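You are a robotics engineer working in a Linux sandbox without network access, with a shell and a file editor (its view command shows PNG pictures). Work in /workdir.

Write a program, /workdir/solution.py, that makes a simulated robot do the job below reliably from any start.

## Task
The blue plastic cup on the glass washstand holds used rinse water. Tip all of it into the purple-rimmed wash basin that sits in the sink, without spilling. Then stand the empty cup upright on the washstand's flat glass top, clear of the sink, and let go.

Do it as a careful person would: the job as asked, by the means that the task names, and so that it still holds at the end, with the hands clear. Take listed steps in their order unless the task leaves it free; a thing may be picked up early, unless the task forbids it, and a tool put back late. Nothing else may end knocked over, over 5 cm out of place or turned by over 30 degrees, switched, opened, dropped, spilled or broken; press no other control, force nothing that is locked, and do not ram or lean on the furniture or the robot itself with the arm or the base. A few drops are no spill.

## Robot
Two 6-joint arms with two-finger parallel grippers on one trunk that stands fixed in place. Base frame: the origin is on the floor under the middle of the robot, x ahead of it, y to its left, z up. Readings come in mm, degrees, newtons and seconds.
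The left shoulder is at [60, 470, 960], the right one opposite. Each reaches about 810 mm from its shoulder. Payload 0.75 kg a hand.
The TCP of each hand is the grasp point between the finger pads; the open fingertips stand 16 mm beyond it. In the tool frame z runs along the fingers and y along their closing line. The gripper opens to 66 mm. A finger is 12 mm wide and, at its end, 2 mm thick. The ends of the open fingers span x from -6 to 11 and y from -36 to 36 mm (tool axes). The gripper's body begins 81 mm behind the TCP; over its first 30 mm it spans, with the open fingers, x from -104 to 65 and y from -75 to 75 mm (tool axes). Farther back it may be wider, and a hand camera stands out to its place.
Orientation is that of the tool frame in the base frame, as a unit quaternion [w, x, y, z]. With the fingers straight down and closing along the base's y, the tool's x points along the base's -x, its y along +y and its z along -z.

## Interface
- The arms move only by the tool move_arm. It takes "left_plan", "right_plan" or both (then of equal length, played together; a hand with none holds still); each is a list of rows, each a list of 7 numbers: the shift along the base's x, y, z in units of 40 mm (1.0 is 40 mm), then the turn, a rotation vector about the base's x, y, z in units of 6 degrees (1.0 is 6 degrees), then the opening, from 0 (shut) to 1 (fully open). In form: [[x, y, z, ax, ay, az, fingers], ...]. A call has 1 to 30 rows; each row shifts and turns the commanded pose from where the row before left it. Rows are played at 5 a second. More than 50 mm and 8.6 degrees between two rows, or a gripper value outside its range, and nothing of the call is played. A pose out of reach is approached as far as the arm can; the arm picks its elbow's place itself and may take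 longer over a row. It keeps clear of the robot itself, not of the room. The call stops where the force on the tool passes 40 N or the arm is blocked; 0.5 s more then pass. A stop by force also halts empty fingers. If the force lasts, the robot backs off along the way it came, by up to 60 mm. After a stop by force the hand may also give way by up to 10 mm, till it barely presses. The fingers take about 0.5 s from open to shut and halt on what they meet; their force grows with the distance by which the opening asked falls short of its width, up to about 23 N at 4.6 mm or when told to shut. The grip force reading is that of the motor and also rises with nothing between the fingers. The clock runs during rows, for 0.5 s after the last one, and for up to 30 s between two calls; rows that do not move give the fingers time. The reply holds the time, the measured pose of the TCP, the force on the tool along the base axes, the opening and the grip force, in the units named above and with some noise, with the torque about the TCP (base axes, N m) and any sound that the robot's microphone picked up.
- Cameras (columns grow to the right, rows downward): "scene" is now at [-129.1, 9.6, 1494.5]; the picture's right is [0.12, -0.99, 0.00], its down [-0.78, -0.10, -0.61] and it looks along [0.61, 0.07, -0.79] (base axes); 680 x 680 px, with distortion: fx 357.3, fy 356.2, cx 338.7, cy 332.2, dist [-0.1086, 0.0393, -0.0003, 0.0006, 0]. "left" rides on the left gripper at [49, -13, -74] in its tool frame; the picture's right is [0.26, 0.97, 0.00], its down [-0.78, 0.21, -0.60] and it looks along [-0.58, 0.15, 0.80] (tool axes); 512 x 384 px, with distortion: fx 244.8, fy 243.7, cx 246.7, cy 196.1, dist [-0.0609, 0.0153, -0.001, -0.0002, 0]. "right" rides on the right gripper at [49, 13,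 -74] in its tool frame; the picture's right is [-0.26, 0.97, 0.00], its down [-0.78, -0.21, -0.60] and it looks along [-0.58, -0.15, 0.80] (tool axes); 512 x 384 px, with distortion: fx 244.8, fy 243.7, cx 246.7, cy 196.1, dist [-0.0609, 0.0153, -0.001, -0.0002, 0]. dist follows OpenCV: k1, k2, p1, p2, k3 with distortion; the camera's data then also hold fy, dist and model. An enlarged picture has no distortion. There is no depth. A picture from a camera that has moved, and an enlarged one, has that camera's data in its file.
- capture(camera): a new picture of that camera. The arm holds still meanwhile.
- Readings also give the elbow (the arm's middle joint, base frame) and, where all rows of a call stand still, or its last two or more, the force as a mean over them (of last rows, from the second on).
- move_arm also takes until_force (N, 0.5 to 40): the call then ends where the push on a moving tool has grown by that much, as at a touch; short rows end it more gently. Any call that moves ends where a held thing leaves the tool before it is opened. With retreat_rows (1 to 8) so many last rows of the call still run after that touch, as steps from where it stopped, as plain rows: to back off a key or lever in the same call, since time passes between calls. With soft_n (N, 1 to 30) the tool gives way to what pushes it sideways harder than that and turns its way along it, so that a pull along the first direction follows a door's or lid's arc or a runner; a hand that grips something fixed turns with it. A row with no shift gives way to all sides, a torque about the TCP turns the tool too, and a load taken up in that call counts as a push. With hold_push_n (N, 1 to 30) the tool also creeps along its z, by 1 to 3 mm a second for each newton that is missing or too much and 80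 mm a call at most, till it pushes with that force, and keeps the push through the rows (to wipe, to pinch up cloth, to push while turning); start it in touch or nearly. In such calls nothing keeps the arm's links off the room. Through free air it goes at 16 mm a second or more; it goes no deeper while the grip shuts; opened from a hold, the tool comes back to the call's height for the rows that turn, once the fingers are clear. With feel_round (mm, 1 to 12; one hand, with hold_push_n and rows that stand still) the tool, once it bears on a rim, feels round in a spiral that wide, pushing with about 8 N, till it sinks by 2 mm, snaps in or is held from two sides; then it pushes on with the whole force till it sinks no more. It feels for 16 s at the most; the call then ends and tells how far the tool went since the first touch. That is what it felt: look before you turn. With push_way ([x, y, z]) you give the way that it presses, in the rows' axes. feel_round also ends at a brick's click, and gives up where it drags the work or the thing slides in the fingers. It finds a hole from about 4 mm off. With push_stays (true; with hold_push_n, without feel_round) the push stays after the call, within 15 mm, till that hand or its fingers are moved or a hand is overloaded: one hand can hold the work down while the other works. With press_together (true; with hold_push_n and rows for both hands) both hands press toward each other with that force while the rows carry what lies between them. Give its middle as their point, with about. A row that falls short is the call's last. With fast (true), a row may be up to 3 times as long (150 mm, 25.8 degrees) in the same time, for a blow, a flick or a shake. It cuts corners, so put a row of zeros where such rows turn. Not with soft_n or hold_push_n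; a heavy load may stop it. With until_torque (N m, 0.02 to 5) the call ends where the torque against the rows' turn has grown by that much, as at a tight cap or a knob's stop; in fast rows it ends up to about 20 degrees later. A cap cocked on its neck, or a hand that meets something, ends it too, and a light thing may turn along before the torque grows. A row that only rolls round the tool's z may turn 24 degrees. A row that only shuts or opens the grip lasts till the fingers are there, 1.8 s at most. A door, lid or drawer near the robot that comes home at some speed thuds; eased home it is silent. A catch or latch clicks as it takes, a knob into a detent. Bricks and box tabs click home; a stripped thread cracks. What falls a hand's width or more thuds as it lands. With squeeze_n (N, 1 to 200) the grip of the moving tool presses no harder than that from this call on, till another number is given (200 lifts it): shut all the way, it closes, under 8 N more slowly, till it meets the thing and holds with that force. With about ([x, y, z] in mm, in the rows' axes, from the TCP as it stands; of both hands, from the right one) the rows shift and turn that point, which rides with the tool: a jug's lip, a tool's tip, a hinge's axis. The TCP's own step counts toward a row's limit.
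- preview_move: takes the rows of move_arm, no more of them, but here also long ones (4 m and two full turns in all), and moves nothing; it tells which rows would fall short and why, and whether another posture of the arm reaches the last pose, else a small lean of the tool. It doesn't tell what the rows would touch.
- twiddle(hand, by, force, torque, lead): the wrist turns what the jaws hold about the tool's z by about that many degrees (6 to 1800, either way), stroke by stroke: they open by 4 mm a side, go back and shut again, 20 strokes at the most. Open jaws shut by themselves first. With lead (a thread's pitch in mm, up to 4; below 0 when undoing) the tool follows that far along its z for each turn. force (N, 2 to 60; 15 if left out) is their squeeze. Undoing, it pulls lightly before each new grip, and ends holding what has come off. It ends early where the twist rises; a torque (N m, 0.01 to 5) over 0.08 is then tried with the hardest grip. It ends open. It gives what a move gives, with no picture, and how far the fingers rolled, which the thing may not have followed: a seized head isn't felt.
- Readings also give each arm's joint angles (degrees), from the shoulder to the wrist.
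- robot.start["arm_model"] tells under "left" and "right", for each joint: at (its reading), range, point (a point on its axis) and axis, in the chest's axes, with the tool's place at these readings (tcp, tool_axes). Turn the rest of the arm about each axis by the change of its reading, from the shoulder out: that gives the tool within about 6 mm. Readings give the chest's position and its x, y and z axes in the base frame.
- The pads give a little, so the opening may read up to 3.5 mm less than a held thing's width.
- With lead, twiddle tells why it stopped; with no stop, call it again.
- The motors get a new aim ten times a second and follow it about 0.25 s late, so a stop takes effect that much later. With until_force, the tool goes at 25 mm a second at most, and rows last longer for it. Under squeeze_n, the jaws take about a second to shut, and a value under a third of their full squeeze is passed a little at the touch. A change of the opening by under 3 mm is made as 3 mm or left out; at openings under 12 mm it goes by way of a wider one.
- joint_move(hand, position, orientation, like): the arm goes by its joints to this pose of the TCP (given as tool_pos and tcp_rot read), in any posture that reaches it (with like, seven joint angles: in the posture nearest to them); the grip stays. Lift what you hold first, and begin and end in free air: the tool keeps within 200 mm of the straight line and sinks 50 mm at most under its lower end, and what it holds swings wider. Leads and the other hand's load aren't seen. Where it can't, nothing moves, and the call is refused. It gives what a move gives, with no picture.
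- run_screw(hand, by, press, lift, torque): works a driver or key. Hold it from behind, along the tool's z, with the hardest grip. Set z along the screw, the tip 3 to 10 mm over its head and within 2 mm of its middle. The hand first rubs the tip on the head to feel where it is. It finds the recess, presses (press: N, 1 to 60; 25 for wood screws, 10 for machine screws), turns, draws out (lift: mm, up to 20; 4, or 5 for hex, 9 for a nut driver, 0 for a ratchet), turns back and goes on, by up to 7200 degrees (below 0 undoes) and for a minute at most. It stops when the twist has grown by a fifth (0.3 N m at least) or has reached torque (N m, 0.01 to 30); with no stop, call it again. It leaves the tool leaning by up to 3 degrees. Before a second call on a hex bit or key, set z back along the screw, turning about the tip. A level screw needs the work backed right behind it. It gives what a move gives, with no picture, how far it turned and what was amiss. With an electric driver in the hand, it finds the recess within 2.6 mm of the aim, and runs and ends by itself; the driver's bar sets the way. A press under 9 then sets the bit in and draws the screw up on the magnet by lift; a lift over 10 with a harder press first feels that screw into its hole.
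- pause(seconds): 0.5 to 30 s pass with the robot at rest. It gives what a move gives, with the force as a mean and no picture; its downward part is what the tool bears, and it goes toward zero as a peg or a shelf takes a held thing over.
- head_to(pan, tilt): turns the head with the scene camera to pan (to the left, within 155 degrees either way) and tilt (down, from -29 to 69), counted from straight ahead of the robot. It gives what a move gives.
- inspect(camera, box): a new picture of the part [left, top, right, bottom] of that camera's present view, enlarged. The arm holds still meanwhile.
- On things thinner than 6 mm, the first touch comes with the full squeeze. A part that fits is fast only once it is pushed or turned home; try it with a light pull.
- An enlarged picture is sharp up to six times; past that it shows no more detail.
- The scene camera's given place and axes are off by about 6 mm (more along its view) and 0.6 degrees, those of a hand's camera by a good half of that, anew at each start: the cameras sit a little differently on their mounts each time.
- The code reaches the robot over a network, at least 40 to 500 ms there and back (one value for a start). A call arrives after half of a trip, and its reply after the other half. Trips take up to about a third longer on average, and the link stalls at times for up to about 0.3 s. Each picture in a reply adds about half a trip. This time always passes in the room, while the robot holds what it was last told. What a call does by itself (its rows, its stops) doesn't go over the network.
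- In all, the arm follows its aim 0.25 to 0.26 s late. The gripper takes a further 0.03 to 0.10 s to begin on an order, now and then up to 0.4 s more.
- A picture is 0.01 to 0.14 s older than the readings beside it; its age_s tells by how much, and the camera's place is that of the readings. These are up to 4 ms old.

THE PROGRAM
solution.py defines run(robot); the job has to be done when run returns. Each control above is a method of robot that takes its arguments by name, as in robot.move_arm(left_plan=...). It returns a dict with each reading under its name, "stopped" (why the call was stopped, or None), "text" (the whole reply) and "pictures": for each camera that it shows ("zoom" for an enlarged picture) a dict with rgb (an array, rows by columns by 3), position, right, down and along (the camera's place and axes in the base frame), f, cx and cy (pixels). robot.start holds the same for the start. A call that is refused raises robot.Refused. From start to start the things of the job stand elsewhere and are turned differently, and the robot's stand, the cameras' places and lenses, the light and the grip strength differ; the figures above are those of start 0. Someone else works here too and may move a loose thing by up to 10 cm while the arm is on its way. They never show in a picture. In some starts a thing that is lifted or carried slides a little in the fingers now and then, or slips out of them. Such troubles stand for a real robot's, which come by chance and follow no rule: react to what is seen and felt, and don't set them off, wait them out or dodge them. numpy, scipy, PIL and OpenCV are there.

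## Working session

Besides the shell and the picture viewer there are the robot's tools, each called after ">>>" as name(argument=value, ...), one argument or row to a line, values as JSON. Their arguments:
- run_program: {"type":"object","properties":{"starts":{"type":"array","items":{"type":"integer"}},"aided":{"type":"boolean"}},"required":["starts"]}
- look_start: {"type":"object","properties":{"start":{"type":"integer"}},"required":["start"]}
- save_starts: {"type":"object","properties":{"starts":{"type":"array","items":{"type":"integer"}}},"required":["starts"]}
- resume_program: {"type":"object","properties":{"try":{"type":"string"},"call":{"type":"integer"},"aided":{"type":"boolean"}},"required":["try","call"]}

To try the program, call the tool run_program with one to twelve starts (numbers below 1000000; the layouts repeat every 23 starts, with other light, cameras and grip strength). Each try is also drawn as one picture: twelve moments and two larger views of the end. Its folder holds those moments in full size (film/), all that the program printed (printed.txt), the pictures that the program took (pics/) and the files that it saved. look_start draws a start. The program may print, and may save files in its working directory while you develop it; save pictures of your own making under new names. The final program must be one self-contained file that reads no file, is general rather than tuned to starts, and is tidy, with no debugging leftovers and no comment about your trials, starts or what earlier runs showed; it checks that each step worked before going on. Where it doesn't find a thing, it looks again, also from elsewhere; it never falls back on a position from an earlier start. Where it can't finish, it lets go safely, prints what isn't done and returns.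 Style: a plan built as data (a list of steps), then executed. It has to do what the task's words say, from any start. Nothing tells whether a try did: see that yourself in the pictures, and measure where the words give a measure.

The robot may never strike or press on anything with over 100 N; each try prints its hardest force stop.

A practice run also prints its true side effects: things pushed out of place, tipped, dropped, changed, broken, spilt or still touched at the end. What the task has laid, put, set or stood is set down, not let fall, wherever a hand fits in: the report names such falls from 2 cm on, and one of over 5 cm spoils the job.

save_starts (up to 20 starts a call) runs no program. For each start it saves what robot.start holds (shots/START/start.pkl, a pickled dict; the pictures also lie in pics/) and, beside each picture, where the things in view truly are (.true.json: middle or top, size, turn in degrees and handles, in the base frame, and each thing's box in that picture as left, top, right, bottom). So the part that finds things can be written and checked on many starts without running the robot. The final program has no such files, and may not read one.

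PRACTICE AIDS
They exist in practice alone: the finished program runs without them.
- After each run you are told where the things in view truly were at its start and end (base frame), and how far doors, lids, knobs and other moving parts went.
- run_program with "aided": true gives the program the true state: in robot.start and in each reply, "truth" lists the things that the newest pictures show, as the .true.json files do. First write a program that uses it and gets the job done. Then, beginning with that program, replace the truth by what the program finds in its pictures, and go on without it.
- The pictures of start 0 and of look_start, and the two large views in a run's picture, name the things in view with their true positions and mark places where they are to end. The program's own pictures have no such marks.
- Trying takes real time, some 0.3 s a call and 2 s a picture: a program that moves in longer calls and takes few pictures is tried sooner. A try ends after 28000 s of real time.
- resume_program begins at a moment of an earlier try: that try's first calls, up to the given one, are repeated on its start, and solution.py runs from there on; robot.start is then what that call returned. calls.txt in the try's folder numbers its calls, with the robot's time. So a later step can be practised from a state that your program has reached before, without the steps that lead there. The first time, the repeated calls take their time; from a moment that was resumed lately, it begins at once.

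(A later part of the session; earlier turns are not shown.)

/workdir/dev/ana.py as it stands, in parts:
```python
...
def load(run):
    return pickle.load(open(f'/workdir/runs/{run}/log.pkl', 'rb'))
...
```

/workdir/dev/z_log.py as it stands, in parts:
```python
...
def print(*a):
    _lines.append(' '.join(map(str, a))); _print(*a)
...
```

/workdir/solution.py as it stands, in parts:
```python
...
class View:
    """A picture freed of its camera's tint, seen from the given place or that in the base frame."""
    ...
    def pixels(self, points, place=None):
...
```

```bash
cd /workdir && sed -n 800,1146p solution.py
```

```text
    def plan(self):
        """The steps that are still to do."""
        fetch = [Step("find the cup and the basin", self.survey),
                 Step("bring a hand over the cup", self.reach),
                 Step("put the fingers round the cup", self.close_in),
                 Step("grip the cup", self.grip)]
        lift = [Step("lift the cup", self.lift)]
        pour = [Step("carry the cup over the basin", self.carry),
                *(Step("tip the cup", partial(self.tip, roll)) for roll in POUR_ROLLS[1:]),
                Step("let the cup drain", self.drain)]
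        right = [Step("right the cup", self.right)]
        put = [Step("bring the cup over the glass", self.bring),
               Step("set the cup down", self.set_down),
               Step("let go of the cup", self.let_go)]
        leave = [Step("take the hand away", self.withdraw)]
        check = [Step("see the cup stand clear of the sink", self.check)]
        home = [Step("take the arm back", self.go_home)]

        to_pour = not self.emptied and not self.giving_up
        if self.held and to_pour and not self.slipped:
            return right + lift + pour + right + put + leave + check + home
        steps = (right + lift + put if self.held else []) + leave
        if to_pour:
            steps += fetch + lift + pour + right + put + leave
        elif self.misplaced and not self.held and not self.giving_up:
            steps += fetch + lift + put + leave
        return steps + ([] if self.giving_up else check) + home

    def undone(self):
        """What the task still lacks."""
        lacks = [("the cup has not been emptied into the basin", not self.emptied),
                 ("the cup is still in the hand, with no safe place to let go", self.held),
                 ("the cup is not seen upright on the glass, clear of the sink", not self.seen_standing)]
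        return [text for text, lacking in lacks if lacking]

    # Looking with the head camera.

    def scene(self):
        view = View(self.robot.capture(camera="scene")["pictures"]["scene"], self.tint)
        view.position = view.position + self.shift
        return view

    def head_to(self, pan, tilt):
        self.robot.head_to(pan=float(np.clip(pan, -150, 150)), tilt=float(np.clip(tilt, 20, 68)))
        self.stand, self.shift = None, np.zeros(3)

    def make_way(self):
        """Take both hands up and outward, out of the head camera's view."""
        for arm in (self.arm, self.idle):
            place = np.array([WAITING_AHEAD, np.copysign(WAITING_ASIDE, arm.shoulder[1])])
            arm.go(Pose(at_height(place, arm.home.position[2]), arm.home.axes), FREE_SPEED)

    def survey(self):
        """Find washstand, basin and cup: look twice, then with the hands aside and the head turned."""
        pan, tilt = self.robot.start["head pan, tilt"]
        head_turns = [partial(self.head_to, pan + aside, tilt + down) for aside, down in HEAD_TURNS]
        for change in [None, None, self.make_way, *head_turns]:
            if change:
                change()
            view = self.scene()
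            stand, shift = (self.stand, np.zeros(3)) if self.stand else find_washstand(view)
            if stand is None:
                continue
            view.position = view.position + shift
            basin, foot = find_basin(view, stand), find_cup(view, stand)
            if basin is not None and foot is not None:
                self.stand, self.foot, self.shift = stand, foot, self.shift + shift
                self.room = Room(stand, basin, find_clutter(view, stand, Cup(foot, UP)))
                return
        self.vain_searches += 1
        raise Setback("no view shows the basin and the cup standing on the washstand")

    def review(self):
        """See again where the basin and the loose things are, with the cup in the hand."""
        view = self.scene()
        basin = find_basin(view, self.stand)
        self.room = Room(self.stand, self.room.basin if basin is None else basin,
                         find_clutter(view, self.stand, self.arm.to_base(self.held)))

    # Choosing ways.

    def merit(self, arm, route, held=None):
        idle = self.idle if arm is self.arm else self.arm
        clearance = route_clearance(arm, self.room, idle, route, held)
        return min(clearance, AMPLE_CLEARANCE) if clearance > LEAST_CLEARANCE else -np.inf

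    def best_pour(self, arm, held):
        """Merit, way of rolling and extra height of the best pour."""
        return max((self.merit(arm, [pour_pose(arm, self.room.basin, held, way, roll, extra)
                                     for roll in POUR_ROLLS], held) - extra / 10, way, extra)
                   for way in (-1, 1) for extra in (0, 40, 80))

    def best_grip(self, arm):
        """Merit and bend of the best grip, counting the pour that follows."""
        pour, way, _ = self.best_pour(arm, gripped_cup())
        return max((pour + self.merit(arm, way_in(arm, self.foot, bend))
                    - abs(bend) / 20 - 3 * (bend * way < 0), bend) for bend in GRIP_BENDS)

    def best_spot(self):
        """Merit, place and bend for setting the cup down; with no clear place, those it last had."""
        best = -np.inf, at_height(self.foot, GLASS_HEIGHT), self.bend
        for foot, roominess in self.room.spots(self.foot, self.bad_spots)[::3]:
            if roominess + AMPLE_CLEARANCE < best[0]:
                break
            for bend in GRIP_BENDS:
                down = raised(standing_pose(self.arm, foot, self.held, bend), AMPLE_CLEARANCE / 2)
                route = [*way_in(self.arm, foot, bend)[1:], down, raised(down, CARRY_HEIGHTS[0])]
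                merit = self.merit(self.arm, route) + roominess - abs(bend - self.bend) / 15
                if merit > best[0]:
                    best = merit, foot, bend
        return best

    def best_crossing(self, goal):
        """Merit and route of the best way for the held cup to above a pose."""
        routes = {height: crossing(self.arm.pose, goal, height) for height in CARRY_HEIGHTS}
        merit, height = max((self.merit(self.arm, route, self.held) - height / 50, height)
                            for height, route in routes.items())
        return merit, routes[height]

    # Taking the cup.

    def way_in(self):
        return way_in(self.arm, self.foot, self.bend)

    def track(self, doubt=15):
        """See the standing cup from the hand; returns it in the tool frame."""
        view, guess = self.arm.look(), self.arm.to_tool(Cup(self.foot, UP))
        found = sight_standing(view, guess, doubt) or sight_between(view, guess)
        if found is None or not self.arm.calibration.learn(found):
            raise Setback("the hand's camera does not show the cup where it stood")
        self.foot = self.arm.to_base(found).foot
        return found

    def reach(self):
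        """Choose the hand, and see the cup from above with its camera."""
        (merit, self.bend), other = self.best_grip(self.arm), self.best_grip(self.idle)
        if other[0] > merit + 5:
            self.go_home()
            self.arm, self.idle, (merit, self.bend) = self.idle, self.arm, other
        if merit == -np.inf:
            raise Setback("neither hand has a clear way to the cup and on to the basin")
        self.arm.go(self.way_in()[0], FREE_SPEED)
        expected, seen = self.foot, find_cup(self.scene(), self.stand)
        if seen is not None and np.linalg.norm(seen - expected) > 8:
            raise Setback("the cup has been moved")
        self.arm.calibration.expect(expected, 12)
        self.track(45)
        self.arm.go(self.way_in()[1], FREE_SPEED)
        self.track(30)
        shift = at_height(self.foot - expected, 0.0)
        if seen is not None:
            self.shift = self.shift + shift
            self.stand.origin = self.stand.origin + shift
            self.room.basin = self.room.basin + shift

    def centre(self, height):
        """Bring the cup, at this height on it, into the middle between the fingers."""
        for _ in range(3):
            foot, axis = self.track()
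            aside = (foot + height * axis)[1]
            if abs(aside) < 1.0:
                break
            self.arm.swing(aside)
        return foot

    def close_in(self):
        self.around = True
        self.arm.go(self.way_in()[2], CARRY_SPEED)
        self.track()
        for distance in APPROACH[1:]:
            self.arm.go(drawn_back(self.way_in()[3], distance), CLOSE_SPEED)
            self.centre(ENTRY_HEIGHT)
        self.encircle(ENTRY_HEIGHT)

    def encircle(self, height):
        """Bring the open fingers to this height on the cup."""
        for tolerance in (3.0, 3.5, 6.0):
            self.arm.go(standing_pose(self.arm, self.foot, gripped_cup(height), self.bend), CLOSE_SPEED)
            if np.linalg.norm(self.centre(height) - gripped_cup(height).foot) < tolerance:
                return
        raise Setback("the fingers are not round the cup")

    def grip(self):
        self.encircle(GRIP_HEIGHT)
        self.held, self.slipped = self.arm.to_tool(Cup(self.foot, UP)), False
        self.arm.set_jaws([62, 59, 56, 53, 0, 0, 0])
        self.watch()

    def watch(self):
        """See how the cup sits in the hand now."""
        if self.arm.read("opening") < 1.5 * CUP_FOOT_RADIUS:
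            self.held = None
            raise Setback("the cup is not in the hand")
        found = sight_between(self.arm.look(), self.held) or sight_between(self.arm.look(), self.held)
        if found is None and not self.giving_up:
            raise Setback("the hand's camera does not show how the cup sits")
        self.held = found or self.held

    def tilt(self):
        return angle_between(self.arm.to_base(self.held).axis, UP)

    def lift(self):
        """Take the cup up, and bring it upright if it has swung in the fingers."""
        self.around = False
        self.arm.go(crossing(self.arm.pose, self.arm.pose, CARRY_HEIGHTS[0])[0], CARRY_SPEED)
        self.watch()
        if self.tilt() > 5:
            position, axes = self.arm.pose
            pivot = unit(np.cross(axes @ self.held.axis, UP))
            self.arm.go(Pose(position, turn(self.tilt() * pivot) @ axes), CARRY_SPEED)

    # Pouring.

    def pour_pose(self, roll):
        return pour_pose(self.arm, self.room.basin, self.held, self.way, roll, self.extra)

    def cross(self, route):
        if route[0].position[2] > self.arm.pose.position[2] + 10:
            self.arm.go(route[0], CARRY_SPEED)
        self.arm.go(route[1], FREE_SPEED if self.emptied else CARRY_SPEED)
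        self.watch()

    def check_grip(self):
        """A cup that has slipped far would pour over a finger."""
        wanted = gripped_cup()
        if self.regrips < REGRIPS and (np.linalg.norm(self.held.foot - wanted.foot) > MOST_SLIDE
                                       or angle_between(self.held.axis, wanted.axis) > MOST_SWING):
            self.slipped, self.regrips = True, self.regrips + 1
            raise Setback("the cup has slipped in the fingers and is to be taken anew")

    def carry(self):
        self.check_grip()
        self.review()
        merit, self.way, self.extra = self.best_pour(self.arm, self.held)
        way_there, route = self.best_crossing(self.pour_pose(0))
        if merit + way_there == -np.inf:
            raise Setback("there is no clear way to pour")
        self.cross(route)
        self.check_grip()

    def tip(self, roll):
        self.roll = roll
        self.arm.go(self.pour_pose(roll), POUR_SPEED if self.tilt() < 90 else CARRY_SPEED)
        self.watch()

    def drain(self):
        """Hold the cup mouth down, and see that it is tipped too far to keep any water."""
        if self.tilt() < EMPTY_TILT + 5:
            self.tip(self.roll)
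        self.robot.pause(seconds=2)
        self.watch()
        if self.tilt() < EMPTY_TILT:
            raise Setback("the cup is not tipped far enough to be empty")
        self.emptied = True

    def right(self):
        for roll in [roll for roll in POUR_ROLLS[::2][::-1] if roll < self.roll]:
            self.arm.go(self.pour_pose(roll), FREE_SPEED)
            self.roll = roll
        self.watch()

    # Putting the cup back.

    def bring(self):
        self.review()
        merit, self.foot, self.bend = self.best_spot()
        way_there, route = self.best_crossing(self.standing_pose(0))
        if merit + way_there == -np.inf and not self.giving_up:
            raise Setback("there is no clear place for the cup on the glass")
        self.cross(route)

    def standing_pose(self, height):
        return raised(standing_pose(self.arm, self.foot, self.held, self.bend), height)

    def set_down(self):
        """Lower the cup until the glass bears it."""
        self.arm.settle(self.standing_pose(28), CARRY_SPEED, 5)
        self.watch()
        self.arm.go(self.standing_pose(10), CLOSE_SPEED)
        touched = self.arm.touch_down(30)
        self.watch()
        pose = self.arm.pose
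        gap = pose.position[2] - resting(pose, self.held, GLASS_HEIGHT).position[2]
        if not (touched and (self.giving_up or abs(gap) < 7 and self.tilt() < 10)):
            self.bad_spots.append(self.foot)
            raise Setback("the cup does not stand flat on the glass")

    def let_go(self):
        """Open the fingers, and sink them to where the cup is narrow enough to draw them off."""
        self.foot = at_height(self.arm.to_base(self.held).foot, GLASS_HEIGHT)
        self.held, self.around, self.misplaced = None, True, False
        easing = np.arange(self.arm.read("opening") - 5, FULL_OPENING, 3.1)
        self.arm.set_jaws([*easing, *[FULL_OPENING] * 3])
        too_high = self.arm.pose.position[2] - GLASS_HEIGHT - (ENTRY_HEIGHT + GRIP_HEIGHT) / 2
        self.arm.go(raised(self.arm.pose, -max(too_high, 0)), CLOSE_SPEED)
        self.arm.calibration.expect(self.foot, 6)
        self.centre(ENTRY_HEIGHT)
        self.encircle(ENTRY_HEIGHT)

    def withdraw(self):
        """Open the hand, draw it back from round the cup and lift it over the rim."""
        self.roll = 0
        if self.arm.jaws < FULL_OPENING:
            self.arm.set_jaws([FULL_OPENING] * 4)
        if self.around:
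            pose = self.arm.pose
            ahead = (self.foot - pose.position) @ heading(yaw_of(pose)) / np.cos(np.radians(GRIP_PITCH))
            self.arm.go(drawn_back(pose, max(APPROACH[0] - ahead, 0)), CLOSE_SPEED)
            self.around = False
        position, axes = self.arm.pose
        if position[2] < GLASS_HEIGHT + LOOK_HEIGHT - 15:
            self.arm.go(Pose(at_height(position, GLASS_HEIGHT + LOOK_HEIGHT), axes), CARRY_SPEED)

    def check(self):
        self.survey()
        spare = flat_room(self.stand.to_own(self.foot)) - CUP_FOOT_RADIUS
        self.misplaced = spare < 5
        if self.misplaced:
            raise Setback("the cup stands too near the sink or the edge")
        self.seen_standing = True

    def go_home(self):
        if self.arm.pose.position[2] < self.arm.home.position[2] - 40:
            self.arm.go(self.arm.home, FREE_SPEED)


def execute(robot, plan):
    """Take the steps in turn; returns whether they all worked."""
    for step in plan:
        try:
            step.action()
        except (Setback, robot.Refused) as trouble:
            print(f"Could not {step.text}: {trouble}.")
            return False
    return True


def run(robot):
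    job = Job(robot)
    for attempt in range(ATTEMPTS + LAST_ATTEMPTS):
        job.giving_up = attempt >= ATTEMPTS or job.vain_searches >= SEARCHES
        if execute(robot, job.plan()):
            break
    if job.undone():
        print(f"Not done: {'; '.join(job.undone())}.")
    else:
        print("Done: the water is in the basin, and the empty cup stands on the glass.")
```

>>> run_program(
  starts=[512,513,514,515,516,517,518,519,520,521,522,523],
)

```text
start 512: the program ran to its end; ended at 131 s after 76 calls; force stops 0; side effects: none; picture: runs/034_start512/film.png
truly, at the start (base frame, mm): plastic cup middle [366.0, 354.0, 930.0], turned 40.0 degrees; purple-rimmed wash basin middle [486.0, 107.0, 846.0], turned -42.0 degrees; amber glass washstand middle [512.0, 113.0, 490.0], turned -45.0 degrees; wiping rag middle [507.0, 383.0, 896.0], its own corners [[447.0, 468.0, 881.0], [431.0, 391.0, 890.0], [551.0, 327.0, 887.0], [537.0, 367.0, 883.0]], 38% lying open; animal print curtain middle [590.0, 324.0, 1465.0], its own corners [[341.0, 540.0, 1137.0], [836.0, 89.0, 1131.0], [849.0, 62.0, 1800.0], [356.0, 554.0, 1800.0]], 5% lying open
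truly, at the end (base frame, mm): plastic cup middle [366.0, 356.0, 930.0], turned 45.0 degrees; purple-rimmed wash basin middle [486.0, 107.0, 846.0], turned -42.0 degrees; amber glass washstand middle [512.0, 113.0, 490.0], turned -45.0 degrees; wiping rag middle [507.0, 383.0, 896.0], its own corners [[447.0, 468.0, 881.0], [431.0, 391.0, 890.0], [551.0, 327.0, 887.0], [537.0, 367.0, 883.0]], 38% lying open; animal print curtain middle [590.0, 324.0, 1465.0], its own corners [[341.0, 540.0, 1137.0], [836.0, 89.0, 1131.0], [849.0, 62.0, 1800.0], [356.0, 554.0, 1800.0]], 5% lying open
truly, parts that move: low wall tap lever turns from 0 (shut) to 80 (open) degrees: 0 at the start, 0 to 0 on the way, 0 at the end; mixer collar turns from -60 (shut) to 60 (open) degrees: 50.2 at the start, 50.2 to 50.2 on the way, 50.2 at the end; mixer lever turns from 0 (shut) to 28 (open) degrees: -0 at the start, -0 to -0 on the way, -0 at the end
Done: the water is in the basin, and the empty cup stands on the glass.

start 513: the program ran to its end; ended at 143 s after 73 calls; force stops 0; side effects: none; picture: runs/034_start513/film.png
truly, at the start (base frame, mm): plastic cup middle [481.0, -4.0, 930.0], turned 99.0 degrees; purple-rimmed wash basin middle [420.0, -268.0, 846.0], turned -87.0 degrees; amber glass washstand middle [442.0, -283.0, 490.0], turned -90.0 degrees; mixer lever middle [626.0, -380.0, 998.0], turned to -0.0 degrees (shut 0.0, open 28.0); mixer collar middle [636.0, -375.0, 979.0], turned to 50.2 degrees (shut -60.0, open 60.0)
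truly, at the end (base frame, mm): plastic cup middle [496.0, -13.0, 930.0], turned 94.0 degrees; purple-rimmed wash basin middle [420.0, -268.0, 846.0], turned -87.0 degrees; amber glass washstand middle [442.0, -283.0, 490.0], turned -90.0 degrees; mixer lever middle [626.0, -380.0, 998.0], turned to -0.0 degrees (shut 0.0, open 28.0); mixer collar middle [636.0, -375.0, 979.0], turned to 50.2 degrees (shut -60.0, open 60.0)
truly, parts that move: mixer lever turns from 0 (shut) to 28 (open) degrees: -0 at the start, -0 to -0 on the way, -0 at the end; mixer collar turns from -60 (shut) to 60 (open) degrees: 50.2 at the start, 50.2 to 50.2 on the way, 50.2 at the end; low wall tap lever turns from 0 (shut) to 80 (open) degrees: 0 at the start, 0 to 0 on the way, 0 at the end
Done: the water is in the basin, and the empty cup stands on the glass.

start 514: the program ran to its end; ended at 134 s after 67 calls; force stops 0; side effects: none; picture: runs/034_start514/film.png
truly, at the start (base frame, mm): plastic cup middle [354.0, 334.0, 930.0], turned 69.0 degrees; purple-rimmed wash basin middle [486.0, 107.0, 846.0], turned -42.0 degrees; amber glass washstand middle [512.0, 113.0, 490.0], turned -45.0 degrees; wiping rag middle [507.0, 383.0, 896.0], its own corners [[447.0, 468.0, 881.0], [431.0, 391.0, 890.0], [551.0, 327.0, 887.0], [537.0, 367.0, 883.0]], 38% lying open; animal print curtain middle [590.0, 324.0, 1465.0], its own corners [[341.0, 540.0, 1137.0], [836.0, 89.0, 1131.0], [849.0, 62.0, 1800.0], [356.0, 554.0, 1800.0]], 5% lying open
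truly, at the end (base frame, mm): plastic cup middle [361.0, 342.0, 930.0], turned 70.0 degrees; purple-rimmed wash basin middle [486.0, 107.0, 846.0], turned -42.0 degrees; amber glass washstand middle [512.0, 113.0, 490.0], turned -45.0 degrees; wiping rag middle [507.0, 383.0, 896.0], its own corners [[447.0, 468.0, 881.0], [431.0, 391.0, 890.0], [551.0, 327.0, 887.0], [537.0, 367.0, 883.0]], 38% lying open; animal print curtain middle [590.0, 324.0, 1465.0], its own corners [[341.0, 540.0, 1137.0], [836.0, 89.0, 1131.0], [849.0, 62.0, 1800.0], [356.0, 554.0, 1800.0]], 5% lying open
truly, parts that move: low wall tap lever turns from 0 (shut) to 80 (open) degrees: 0 at the start, 0 to 0 on the way, 0 at the end; mixer collar turns from -60 (shut) to 60 (open) degrees: 50.2 at the start, 50.2 to 50.2 on the way, 50.2 at the end; mixer lever turns from 0 (shut) to 28 (open) degrees: -0 at the start, -0 to -0 on the way, -0 at the end
Done: the water is in the basin, and the empty cup stands on the glass.

start 515: the program ran to its end; ended at 130 s after 74 calls; force stops 0; side effects: none; picture: runs/034_start515/film.png
truly, at the start (base frame, mm): plastic cup middle [337.0, 326.0, 930.0], turned 41.0 degrees; purple-rimmed wash basin middle [486.0, 107.0, 846.0], turned -42.0 degrees; amber glass washstand middle [512.0, 113.0, 490.0], turned -45.0 degrees; wiping rag middle [507.0, 383.0, 896.0], its own corners [[447.0, 468.0, 881.0], [431.0, 391.0, 890.0], [551.0, 327.0, 887.0], [537.0, 367.0, 883.0]], 38% lying open
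truly, at the end (base frame, mm): plastic cup middle [359.0, 342.0, 930.0], turned 45.0 degrees; purple-rimmed wash basin middle [486.0, 107.0, 846.0], turned -42.0 degrees; amber glass washstand middle [512.0, 113.0, 490.0], turned -45.0 degrees; wiping rag middle [507.0, 383.0, 896.0], its own corners [[447.0, 468.0, 881.0], [431.0, 391.0, 890.0], [551.0, 327.0, 887.0], [537.0, 367.0, 883.0]], 38% lying open; animal print curtain middle [590.0, 324.0, 1465.0], its own corners [[341.0, 540.0, 1137.0], [836.0, 89.0, 1131.0], [849.0, 62.0, 1800.0], [356.0, 554.0, 1800.0]], 5% lying open
truly, parts that move: low wall tap lever turns from 0 (shut) to 80 (open) degrees: 0 at the start, 0 to 0 on the way, 0 at the end; mixer collar turns from -60 (shut) to 60 (open) degrees: 50.2 at the start, 50.2 to 50.2 on the way, 50.2 at the end; mixer lever turns from 0 (shut) to 28 (open) degrees: -0 at the start, -0 to -0 on the way, -0 at the end
Done: the water is in the basin, and the empty cup stands on the glass.

start 516: the program ran to its end; ended at 120 s after 69 calls; force stops 0; side effects: none; picture: runs/034_start516/film.png
truly, at the start (base frame, mm): plastic cup middle [435.0, 303.0, 930.0], turned -127.0 degrees; purple-rimmed wash basin middle [522.0, 72.0, 846.0], turned -42.0 degrees; amber glass washstand middle [548.0, 77.0, 490.0], turned -45.0 degrees; wiping rag middle [542.0, 347.0, 896.0], its own corners [[482.0, 432.0, 881.0], [467.0, 356.0, 890.0], [586.0, 291.0, 887.0], [573.0, 332.0, 883.0]], 38% lying open; animal print curtain middle [625.0, 289.0, 1465.0], its own corners [[377.0, 504.0, 1137.0], [871.0, 53.0, 1131.0], [885.0, 26.0, 1800.0], [392.0, 519.0, 1800.0]], 5% lying open
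truly, at the end (base frame, mm): plastic cup middle [411.0, 314.0, 930.0], turned -127.0 degrees; purple-rimmed wash basin middle [522.0, 72.0, 846.0], turned -42.0 degrees; amber glass washstand middle [548.0, 77.0, 490.0], turned -45.0 degrees; wiping rag middle [542.0, 347.0, 896.0], its own corners [[482.0, 432.0, 881.0], [467.0, 356.0, 890.0], [586.0, 291.0, 887.0], [573.0, 332.0, 883.0]], 38% lying open; animal print curtain middle [625.0, 289.0, 1465.0], its own corners [[377.0, 504.0, 1137.0], [871.0, 53.0, 1131.0], [885.0, 26.0, 1800.0], [392.0, 519.0, 1800.0]], 5% lying open
truly, parts that move: mixer lever turns from 0 (shut) to 28 (open) degrees: -0 at the start, -0 to -0 on the way, -0 at the end; mixer collar turns from -60 (shut) to 60 (open) degrees: 50.2 at the start, 50.2 to 50.2 on the way, 50.2 at the end; low wall tap lever turns from 0 (shut) to 80 (open) degrees: 0 at the start, 0 to 0 on the way, 0 at the end
Done: the water is in the basin, and the empty cup stands on the glass.

start 517: the program ran to its end; ended at 127 s after 67 calls; force stops 0; side effects: none; picture: runs/034_start517/film.png
truly, at the start (base frame, mm): plastic cup middle [362.0, 328.0, 930.0], turned 54.0 degrees; purple-rimmed wash basin middle [486.0, 107.0, 846.0], turned -42.0 degrees; amber glass washstand middle [512.0, 113.0, 490.0], turned -45.0 degrees; wiping rag middle [507.0, 383.0, 896.0], its own corners [[447.0, 468.0, 881.0], [431.0, 391.0, 890.0], [551.0, 327.0, 887.0], [537.0, 367.0, 883.0]], 38% lying open
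truly, at the end (base frame, mm): plastic cup middle [360.0, 341.0, 930.0], turned 56.0 degrees; purple-rimmed wash basin middle [486.0, 107.0, 846.0], turned -42.0 degrees; amber glass washstand middle [512.0, 113.0, 490.0], turned -45.0 degrees; wiping rag middle [507.0, 383.0, 896.0], its own corners [[447.0, 468.0, 881.0], [431.0, 391.0, 890.0], [551.0, 327.0, 887.0], [537.0, 367.0, 883.0]], 38% lying open
truly, parts that move: mixer lever turns from 0 (shut) to 28 (open) degrees: -0 at the start, -0 to -0 on the way, -0 at the end; mixer collar turns from -60 (shut) to 60 (open) degrees: 50.2 at the start, 50.2 to 50.2 on the way, 50.2 at the end; low wall tap lever turns from 0 (shut) to 80 (open) degrees: 0 at the start, 0 to 0 on the way, 0 at the end
Done: the water is in the basin, and the empty cup stands on the glass.

start 518: the program ran to its end; ended at 129 s after 77 calls; force stops 0; side effects: none; picture: runs/034_start518/film.png
truly, at the start (base frame, mm): plastic cup middle [414.0, 301.0, 930.0], turned -49.0 degrees; purple-rimmed wash basin middle [557.0, 107.0, 846.0], turned -42.0 degrees; amber glass washstand middle [583.0, 113.0, 490.0], turned -45.0 degrees; wiping rag middle [577.0, 383.0, 896.0], its own corners [[518.0, 468.0, 881.0], [502.0, 391.0, 890.0], [621.0, 327.0, 887.0], [608.0, 367.0, 883.0]], 38% lying open
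truly, at the end (base frame, mm): plastic cup middle [427.0, 340.0, 930.0], turned -41.0 degrees; purple-rimmed wash basin middle [557.0, 107.0, 846.0], turned -42.0 degrees; amber glass washstand middle [583.0, 113.0, 490.0], turned -45.0 degrees; wiping rag middle [577.0, 383.0, 896.0], its own corners [[518.0, 468.0, 881.0], [502.0, 391.0, 890.0], [621.0, 327.0, 887.0], [608.0, 367.0, 883.0]], 38% lying open
truly, parts that move: mixer lever turns from 0 (shut) to 28 (open) degrees: -0 at the start, -0 to -0 on the way, -0 at the end; mixer collar turns from -60 (shut) to 60 (open) degrees: 50.2 at the start, 50.2 to 50.2 on the way, 50.2 at the end; low wall tap lever turns from 0 (shut) to 80 (open) degrees: 0 at the start, 0 to 0 on the way, 0 at the end
Done: the water is in the basin, and the empty cup stands on the glass.

start 519: the program ran to its end; ended at 163 s after 72 calls; force stops 0; side effects: none; picture: runs/034_start519/film.png
truly, at the start (base frame, mm): plastic cup middle [416.0, 322.0, 930.0], turned 126.0 degrees; purple-rimmed wash basin middle [522.0, 72.0, 846.0], turned -42.0 degrees; amber glass washstand middle [548.0, 77.0, 490.0], turned -45.0 degrees; wiping rag middle [542.0, 347.0, 896.0], its own corners [[482.0, 432.0, 881.0], [467.0, 356.0, 890.0], [586.0, 291.0, 887.0], [573.0, 332.0, 883.0]], 38% lying open
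truly, at the end (base frame, mm): plastic cup middle [418.0, 315.0, 930.0], turned 124.0 degrees; purple-rimmed wash basin middle [522.0, 72.0, 846.0], turned -42.0 degrees; amber glass washstand middle [548.0, 77.0, 490.0], turned -45.0 degrees; wiping rag middle [542.0, 347.0, 896.0], its own corners [[482.0, 432.0, 881.0], [467.0, 356.0, 890.0], [586.0, 291.0, 887.0], [573.0, 332.0, 883.0]], 38% lying open
truly, parts that move: mixer lever turns from 0 (shut) to 28 (open) degrees: -0 at the start, -0 to -0 on the way, -0 at the end; mixer collar turns from -60 (shut) to 60 (open) degrees: 50.2 at the start, 50.2 to 50.2 on the way, 50.2 at the end; low wall tap lever turns from 0 (shut) to 80 (open) degrees: 0 at the start, 0 to 0 on the way, 0 at the end
Done: the water is in the basin, and the empty cup stands on the glass.

start 520: the program ran to its end; ended at 148 s after 75 calls; force stops 0; side effects: none; picture: runs/034_start520/film.png
truly, at the start (base frame, mm): plastic cup middle [370.0, 276.0, 930.0], turned 139.0 degrees; purple-rimmed wash basin middle [522.0, 72.0, 846.0], turned -42.0 degrees; amber glass washstand middle [548.0, 77.0, 490.0], turned -45.0 degrees; wiping rag middle [542.0, 347.0, 896.0], its own corners [[482.0, 432.0, 881.0], [467.0, 356.0, 890.0], [586.0, 291.0, 887.0], [573.0, 332.0, 883.0]], 38% lying open; animal print curtain middle [625.0, 289.0, 1465.0], its own corners [[377.0, 504.0, 1137.0], [871.0, 53.0, 1131.0], [885.0, 26.0, 1800.0], [392.0, 519.0, 1800.0]], 5% lying open
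truly, at the end (base frame, mm): plastic cup middle [396.0, 306.0, 930.0], turned 145.0 degrees; purple-rimmed wash basin middle [522.0, 72.0, 846.0], turned -42.0 degrees; amber glass washstand middle [548.0, 77.0, 490.0], turned -45.0 degrees; wiping rag middle [542.0, 347.0, 896.0], its own corners [[482.0, 432.0, 881.0], [467.0, 356.0, 890.0], [586.0, 291.0, 887.0], [573.0, 332.0, 883.0]], 38% lying open; animal print curtain middle [625.0, 289.0, 1465.0], its own corners [[377.0, 504.0, 1137.0], [871.0, 53.0, 1131.0], [885.0, 26.0, 1800.0], [392.0, 519.0, 1800.0]], 5% lying open
truly, parts that move: low wall tap lever turns from 0 (shut) to 80 (open) degrees: 0 at the start, 0 to 0 on the way, 0 at the end; mixer collar turns from -60 (shut) to 60 (open) degrees: 50.2 at the start, 50.2 to 50.2 on the way, 50.2 at the end; mixer lever turns from 0 (shut) to 28 (open) degrees: -0 at the start, -0 to -0 on the way, -0 at the end
Done: the water is in the basin, and the empty cup stands on the glass.

start 521: the program ran to its end; ended at 209 s after 127 calls; force stops 0; side effects: none; picture: runs/034_start521/film.png
truly, at the start (base frame, mm): plastic cup middle [345.0, 318.0, 930.0], turned -64.0 degrees; purple-rimmed wash basin middle [486.0, 107.0, 846.0], turned -42.0 degrees; amber glass washstand middle [512.0, 113.0, 490.0], turned -45.0 degrees; wiping rag middle [507.0, 383.0, 896.0], its own corners [[447.0, 468.0, 881.0], [431.0, 391.0, 890.0], [551.0, 327.0, 887.0], [537.0, 367.0, 883.0]], 38% lying open; animal print curtain middle [590.0, 324.0, 1465.0], its own corners [[341.0, 540.0, 1137.0], [836.0, 89.0, 1131.0], [849.0, 62.0, 1800.0], [356.0, 554.0, 1800.0]], 5% lying open; mixer lever middle [711.0, 174.0, 998.0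], turned to -0.0 degrees (shut 0.0, open 28.0); mixer collar middle [715.0, 184.0, 979.0], turned to 50.2 degrees (shut -60.0, open 60.0)
truly, at the end (base frame, mm): plastic cup middle [361.0, 342.0, 930.0], turned -60.0 degrees; purple-rimmed wash basin middle [486.0, 107.0, 846.0], turned -42.0 degrees; amber glass washstand middle [512.0, 113.0, 490.0], turned -45.0 degrees; wiping rag middle [507.0, 383.0, 896.0], its own corners [[447.0, 468.0, 881.0], [431.0, 391.0, 890.0], [551.0, 327.0, 887.0], [537.0, 367.0, 883.0]], 38% lying open; animal print curtain middle [590.0, 324.0, 1465.0], its own corners [[341.0, 540.0, 1137.0], [836.0, 89.0, 1131.0], [849.0, 62.0, 1800.0], [356.0, 554.0, 1800.0]], 5% lying open; mixer lever middle [711.0, 174.0, 998.0], turned to -0.0 degrees (shut 0.0, open 28.0); mixer collar middle [715.0, 184.0, 979.0], turned to 50.2 degrees (shut -60.0, open 60.0)
truly, parts that move: mixer lever turns from 0 (shut) to 28 (open) degrees: -0 at the start, -0 to -0 on the way, -0 at the end; mixer collar turns from -60 (shut) to 60 (open) degrees: 50.2 at the start, 50.2 to 50.2 on the way, 50.2 at the end; low wall tap lever turns from 0 (shut) to 80 (open) degrees: 0 at the start, 0 to 0 on the way, 0 at the end
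Could not carry the cup over the basin: the cup has slipped in the fingers and is to be taken anew.
Done: the water is in the basin, and the empty cup stands on the glass.

start 522: the program ran to its end; ended at 128 s after 69 calls; force stops 0; side effects: none; picture: runs/034_start522/film.png
truly, at the start (base frame, mm): plastic cup middle [358.0, 315.0, 930.0], turned 51.0 degrees; purple-rimmed wash basin middle [486.0, 107.0, 846.0], turned -42.0 degrees; amber glass washstand middle [512.0, 113.0, 490.0], turned -45.0 degrees; wiping rag middle [507.0, 383.0, 896.0], its own corners [[447.0, 468.0, 881.0], [431.0, 391.0, 890.0], [551.0, 327.0, 887.0], [537.0, 367.0, 883.0]], 38% lying open; animal print curtain middle [590.0, 324.0, 1465.0], its own corners [[341.0, 540.0, 1137.0], [836.0, 89.0, 1131.0], [849.0, 62.0, 1800.0], [356.0, 554.0, 1800.0]], 5% lying open
truly, at the end (base frame, mm): plastic cup middle [359.0, 341.0, 930.0], turned 50.0 degrees; purple-rimmed wash basin middle [486.0, 107.0, 846.0], turned -42.0 degrees; amber glass washstand middle [512.0, 113.0, 490.0], turned -45.0 degrees; wiping rag middle [507.0, 383.0, 896.0], its own corners [[447.0, 468.0, 881.0], [431.0, 391.0, 890.0], [551.0, 327.0, 887.0], [537.0, 367.0, 883.0]], 38% lying open; animal print curtain middle [590.0, 324.0, 1465.0], its own corners [[341.0, 540.0, 1137.0], [836.0, 89.0, 1131.0], [849.0, 62.0, 1800.0], [356.0, 554.0, 1800.0]], 5% lying open
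truly, parts that move: mixer lever turns from 0 (shut) to 28 (open) degrees: -0 at the start, -0 to -0 on the way, -0 at the end; mixer collar turns from -60 (shut) to 60 (open) degrees: 50.2 at the start, 50.2 to 50.2 on the way, 50.2 at the end; low wall tap lever turns from 0 (shut) to 80 (open) degrees: 0 at the start, 0 to 0 on the way, 0 at the end
Done: the water is in the basin, and the empty cup stands on the glass.

start 523: the program ran to its end; ended at 151 s after 71 calls; force stops 0; side effects: none; picture: runs/034_start523/film.png
truly, at the start (base frame, mm): plastic cup middle [349.0, 269.0, 930.0], turned -57.0 degrees; purple-rimmed wash basin middle [522.0, 72.0, 846.0], turned -42.0 degrees; amber glass washstand middle [548.0, 77.0, 490.0], turned -45.0 degrees; wiping rag middle [542.0, 347.0, 896.0], its own corners [[482.0, 432.0, 881.0], [467.0, 356.0, 890.0], [586.0, 291.0, 887.0], [573.0, 332.0, 883.0]], 38% lying open
truly, at the end (base frame, mm): plastic cup middle [394.0, 307.0, 930.0], turned -50.0 degrees; purple-rimmed wash basin middle [522.0, 72.0, 846.0], turned -42.0 degrees; amber glass washstand middle [548.0, 77.0, 490.0], turned -45.0 degrees; wiping rag middle [542.0, 347.0, 896.0], its own corners [[482.0, 432.0, 881.0], [467.0, 356.0, 890.0], [586.0, 291.0, 887.0], [573.0, 332.0, 883.0]], 38% lying open
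truly, parts that move: low wall tap lever turns from 0 (shut) to 80 (open) degrees: 0 at the start, 0 to 0 on the way, 0 at the end; mixer collar turns from -60 (shut) to 60 (open) degrees: 50.2 at the start, 50.2 to 50.2 on the way, 50.2 at the end; mixer lever turns from 0 (shut) to 28 (open) degrees: -0 at the start, -0 to -0 on the way, -0 at the end
Done: the water is in the basin, and the empty cup stands on the glass.
```

View /workdir/runs/034_start521/film.png

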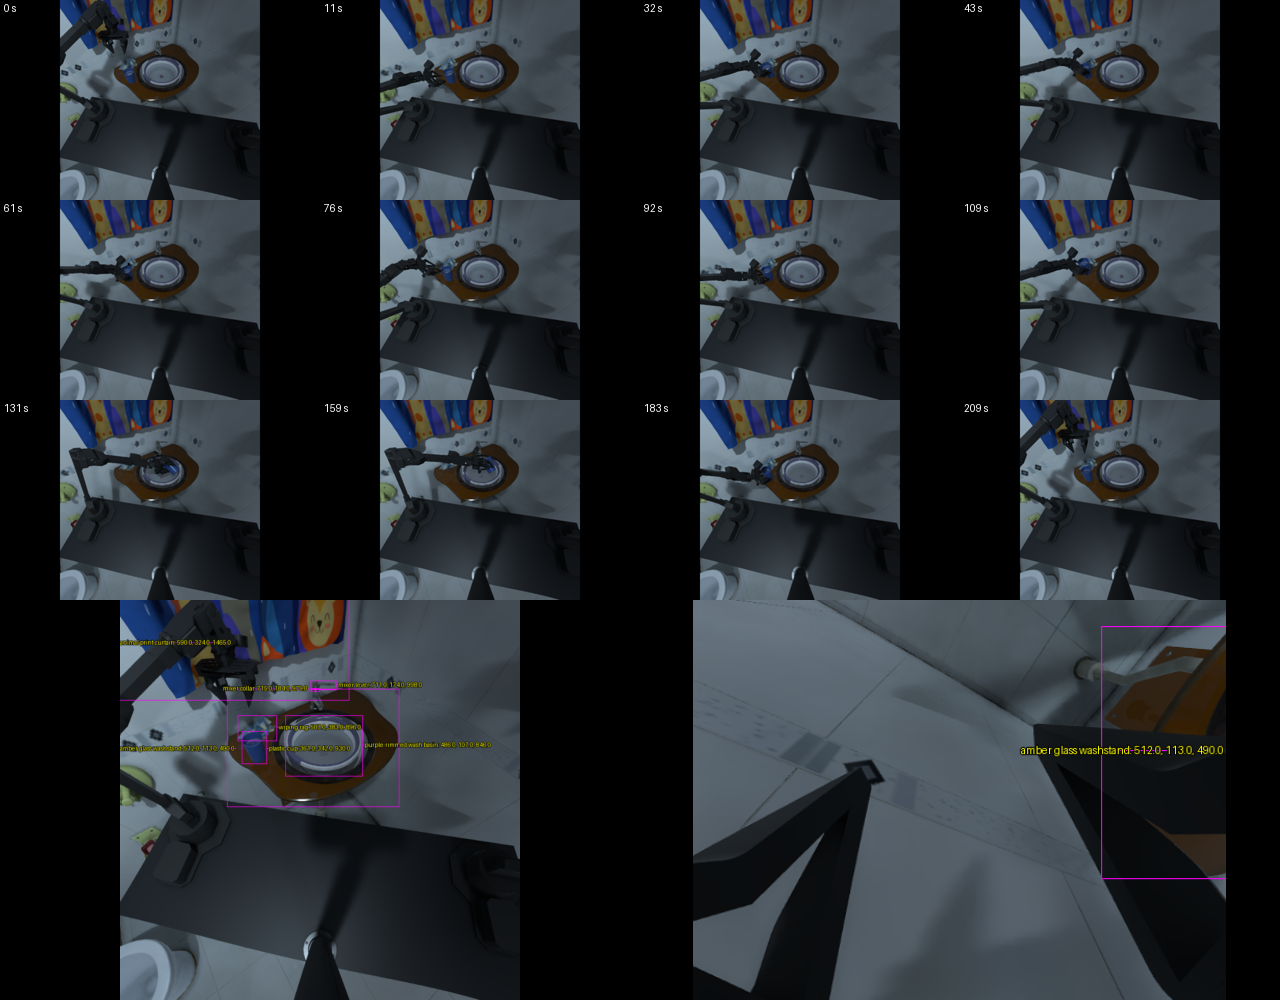

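View /workdir/runs/034_start513/film.png

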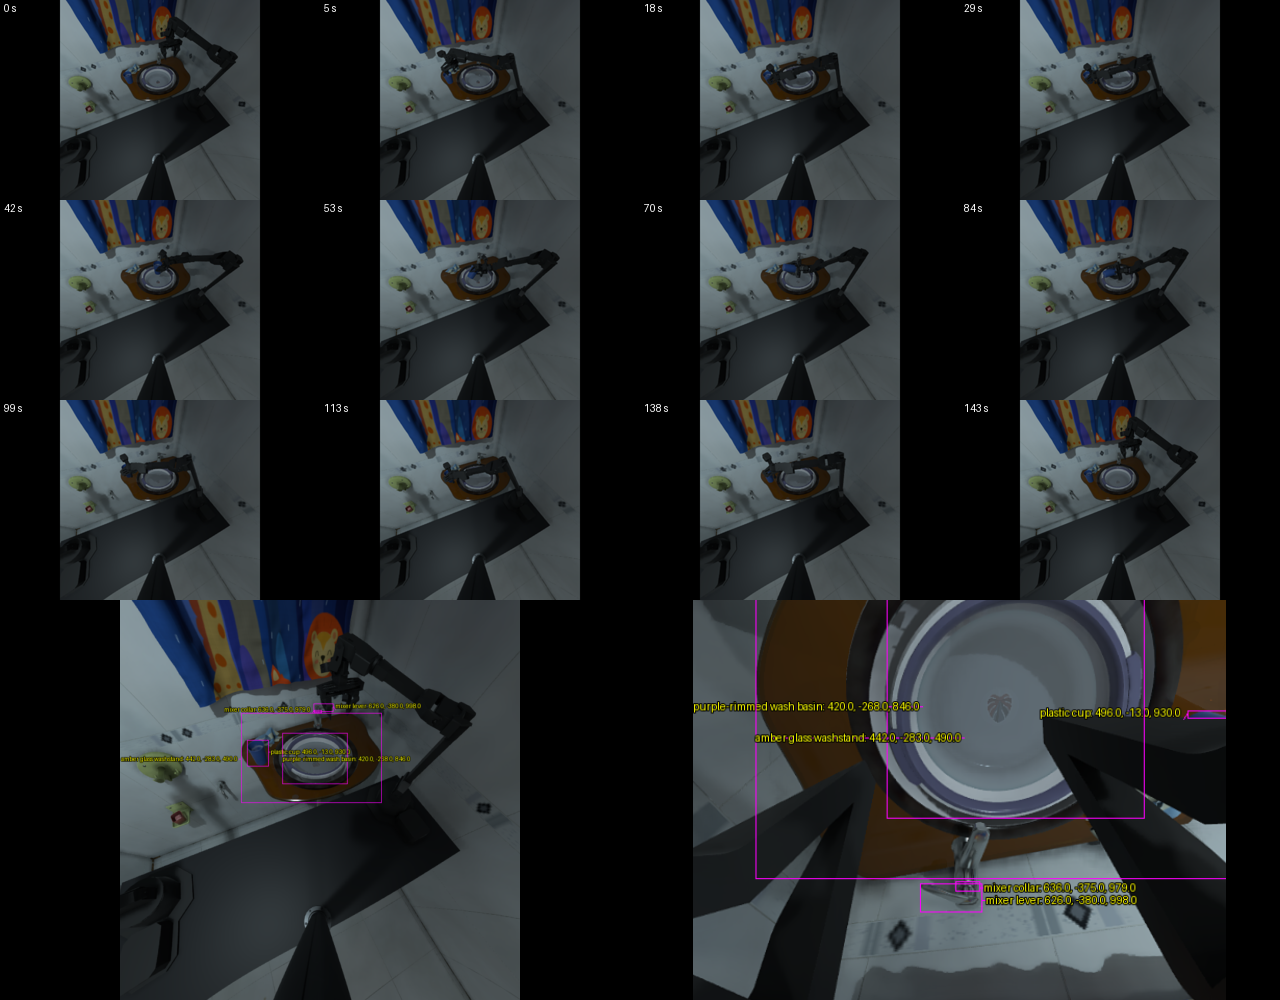

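```bash
cd /workdir && ls runs/034_start521 runs/034_start521/film; ls runs/034_start521/pics | head -100 | tr '\n' ' '; cat runs/034_start521/calls.txt | cut -c1-110 | head -130
```

```text
runs/034_start521:
calls.txt
film
film.png
pics
printed.txt
solution.py

runs/034_start521/film:
00_0s.png
01_11s.png
02_32s.png
03_43s.png
04_61s.png
05_76s.png
06_92s.png
07_109s.png
08_131s.png
09_159s.png
10_183s.png
11_209s.png
000_left.json 000_left.png 000_right.json 000_right.png 000_scene.json 000_scene.png 001_scene.json 001_scene.png 003_scene.json 003_scene.png 004_left.json 004_left.png 006_left.json 006_left.png 009_left.json 009_left.png 011_left.json 011_left.png 013_left.json 013_left.png 016_left.json 016_left.png 018_left.json 018_left.png 020_left.json 020_left.png 023_left.json 023_left.png 025_left.json 025_left.png 028_left.json 028_left.png 030_left.json 030_left.png 033_left.json 033_left.png 034_scene.json 034_scene.png 036_left.json 036_left.png 039_left.json 039_left.png 050_left.json 050_left.png 054_left.json 054_left.png 056_left.json 056_left.png 059_left.json 059_left.png 061_left.json 061_left.png 065_scene.json 065_scene.png 067_scene.json 067_scene.png 068_left.json 068_left.png 070_left.json 070_left.png 073_left.json 073_left.png 075_left.json 075_left.png 077_left.json 077_left.png 080_left.json 080_left.png 082_left.json 082_left.png 084_left.json 084_left.png 088_left.json 088_left.png 090_left.json 090_left.png 093_left.json 093_left.png 095_left.json 095_left.png 098_left.json 098_left.png 099_scene.json 099_scene.png 101_left.json 101_left.png 104_left.json 104_left.png 106_left.json 106_left.png 109_left.json 109_left.png 111_left.json 111_left.png 114_left.json 114_left.png 116_left.json 116_left.png 119_left.json 119_left.png 1 0.1 s capture
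2 4.4 s move_arm
3 4.5 s capture
4 4.9 s capture
5 8.3 s move_arm
6 8.4 s capture
7 11.4 s move_arm
8 11.5 s capture
9 14.1 s move_arm
10 14.2 s capture
11 15.8 s move_arm
12 15.9 s capture
13 18.2 s move_arm
14 18.3 s capture
15 20.3 s move_arm
16 20.4 s capture
17 22.5 s move_arm
18 22.6 s capture
19 25.0 s move_arm
20 25.1 s capture
21 28.4 s move_arm
22 28.5 s capture
23 31.7 s move_arm
24 31.8 s capture
25 34.7 s move_arm
26 34.8 s capture
27 37.0 s move_arm
28 37.1 s capture
29 38.0 s capture
30 40.0 s move_arm
31 40.0 s capture
32 43.0 s move_arm
33 43.1 s capture
34 45.8 s move_arm
35 47.2 s move_arm
36 48.6 s move_arm
37 50.0 s move_arm
38 51.4 s move_arm
39 52.8 s move_arm
40 54.2 s move_arm
41 55.6 s move_arm
42 55.7 s capture
43 58.9 s move_arm
44 61.1 s move_arm
45 61.2 s capture
46 62.8 s move_arm
47 62.9 s capture
48 67.6 s move_arm
49 67.7 s capture
50 69.3 s move_arm
51 69.4 s capture
52 73.2 s move_arm
53 75.6 s move_arm
54 75.7 s capture
55 79.0 s move_arm
56 79.1 s capture
57 79.5 s capture
58 82.3 s move_arm
59 82.4 s capture
60 85.1 s move_arm
61 85.2 s capture
62 87.8 s move_arm
63 87.9 s capture
64 89.5 s move_arm
65 89.6 s capture
66 91.9 s move_arm
67 92.0 s capture
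68 93.6 s move_arm
69 93.7 s capture
70 95.3 s move_arm
71 95.4 s capture
72 97.0 s move_arm
73 98.8 s move_arm
74 98.9 s capture
75 100.9 s move_arm
76 101.0 s capture
77 103.2 s move_arm
78 103.3 s capture
79 106.2 s move_arm
80 106.2 s capture
81 109.4 s move_arm
82 109.5 s capture
83 110.5 s capture
84 116.0 s move_arm
85 116.1 s capture
86 121.5 s move_arm
87 121.6 s capture
88 126.3 s move_arm
89 126.3 s capture
90 131.3 s move_arm
91 131.4 s capture
92 136.9 s move_arm
93 136.9 s capture
94 141.7 s move_arm
95 141.8 s capture
96 146.8 s move_arm
97 146.9 s capture
98 150.4 s pause
99 150.5 s capture
100 155.2 s move_arm
101 159.0 s move_arm
102 162.8 s move_arm
103 162.9 s capture
104 163.6 s capture
105 165.7 s move_arm
106 169.3 s move_arm
107 169.3 s capture
108 172.6 s move_arm
109 172.7 s capture
110 175.8 s move_arm
111 177.2 s move_arm
112 178.6 s move_arm
113 180.0 s move_arm
114 181.6 s move_arm
115 183.0 s move_arm
116 184.4 s move_arm
117 185.8 s move_arm
118 185.9 s capture
119 194.3 s move_arm
120 195.7 s move_arm
121 195.8 s capture
122 197.6 s move_arm
123 197.7 s capture
124 201.7 s move_arm
125 204.3 s move_arm
126 204.4 s capture
127 209.1 s move_arm
```

```bash
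cd /workdir && cat > dev/final_check.py <<'EOF'
import sys, glob, json, os, numpy as np
sys.path.insert(0, '/workdir')
import solution as S
from PIL import Image, ImageDraw
ends = {512:(366,356,512,113,-45),513:(496,-13,442,-283,-90),514:(361,342,512,113,-45),515:(359,342,512,113,-45),
516:(411,314,548,77,-45),517:(360,341,512,113,-45),518:(427,340,583,113,-45),519:(418,315,548,77,-45),
520:(396,306,548,77,-45),521:(361,342,512,113,-45),522:(359,341,512,113,-45),523:(394,307,548,77,-45)}
basins = {(512,113):(486,107),(442,-283):(420,-268),(548,77):(522,72),(583,113):(557,107)}
sheet = Image.new('RGB', (4*2*200, 3*2*200))
tiles=[]
for k,(s,(cx,cy,wx,wy,yaw)) in enumerate(ends.items()):
    d=f'runs/034_start{s}'
    calls=[l.split() for l in open(d+'/calls.txt')]
    pause=[c for c in calls if c[3]=='pause'][-1]
    bx,by=basins[(wx,wy)]
    print(s,'cup foot to basin middle',round(np.hypot(cx-bx,cy-by)),'to washstand middle',round(np.hypot(cx-wx,cy-wy)),'pause at',pause[1])
    scenes=sorted(glob.glob(d+'/pics/*_scene.png'))
    side='right' if s==513 else 'left'
    hands=sorted(glob.glob(d+f'/pics/*_{side}.png'))
    # the hand picture with the camera rolled the most
    def roll(p):
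        j=json.load(open(p[:-4]+'.json')); return np.array(j['down'])[2]
    p=max(hands[3:],key=roll)
    a=Image.open(p).resize((400,300))
    last=sorted(glob.glob(d+'/film/*.png'))[-1]
    j=json.load(open(scenes[-1][:-4]+'.json'))
    im=Image.open(last).convert('RGB')
    j['rgb']=np.array(Image.open(scenes[-1]).convert('RGB'))
    v=S.View(j,np.ones(3,np.float32))
    u,w=v.pixels(np.array([(cx+bx)/2,(cy+by)/2,900.]))*im.size[0]/680
    r=110*im.size[0]/680
    b=im.crop((int(u-r),int(w-r*.75),int(u+r),int(w+r*.75))).resize((400,300),Image.LANCZOS)
    t=Image.new('RGB',(800,300)); t.paste(a,(0,0)); t.paste(b,(400,0))
    t=Image.fromarray(np.clip(np.array(t)*(120/np.array(t).mean()*0.85),0,255).astype(np.uint8))
    ImageDraw.Draw(t).text((4,4),str(s),fill=(255,255,0)); tiles.append(t)
sheet=Image.new('RGB',(1600,1800))
for k,t in enumerate(tiles): sheet.paste(t,(800*(k%2),300*(k//2)))
sheet.save('dev/final_check.png')
EOF
python3 dev/final_check.py; cmp solution.py runs/034_start512/solution.py && echo same file
```

```text
512 cup foot to basin middle 276 to washstand middle 283 pause at 73.9
513 cup foot to basin middle 266 to washstand middle 275 pause at 78.8
514 cup foot to basin middle 266 to washstand middle 274 pause at 76.2
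515 cup foot to basin middle 267 to washstand middle 275 pause at 76.1
516 cup foot to basin middle 266 to washstand middle 274 pause at 69.2
517 cup foot to basin middle 266 to washstand middle 274 pause at 71.9
518 cup foot to basin middle 267 to washstand middle 275 pause at 71.1
519 cup foot to basin middle 264 to washstand middle 271 pause at 95.9
520 cup foot to basin middle 266 to washstand middle 275 pause at 88.1
521 cup foot to basin middle 266 to washstand middle 274 pause at 150.4
522 cup foot to basin middle 266 to washstand middle 275 pause at 72.7
523 cup foot to basin middle 268 to washstand middle 277 pause at 88.4
same file
```

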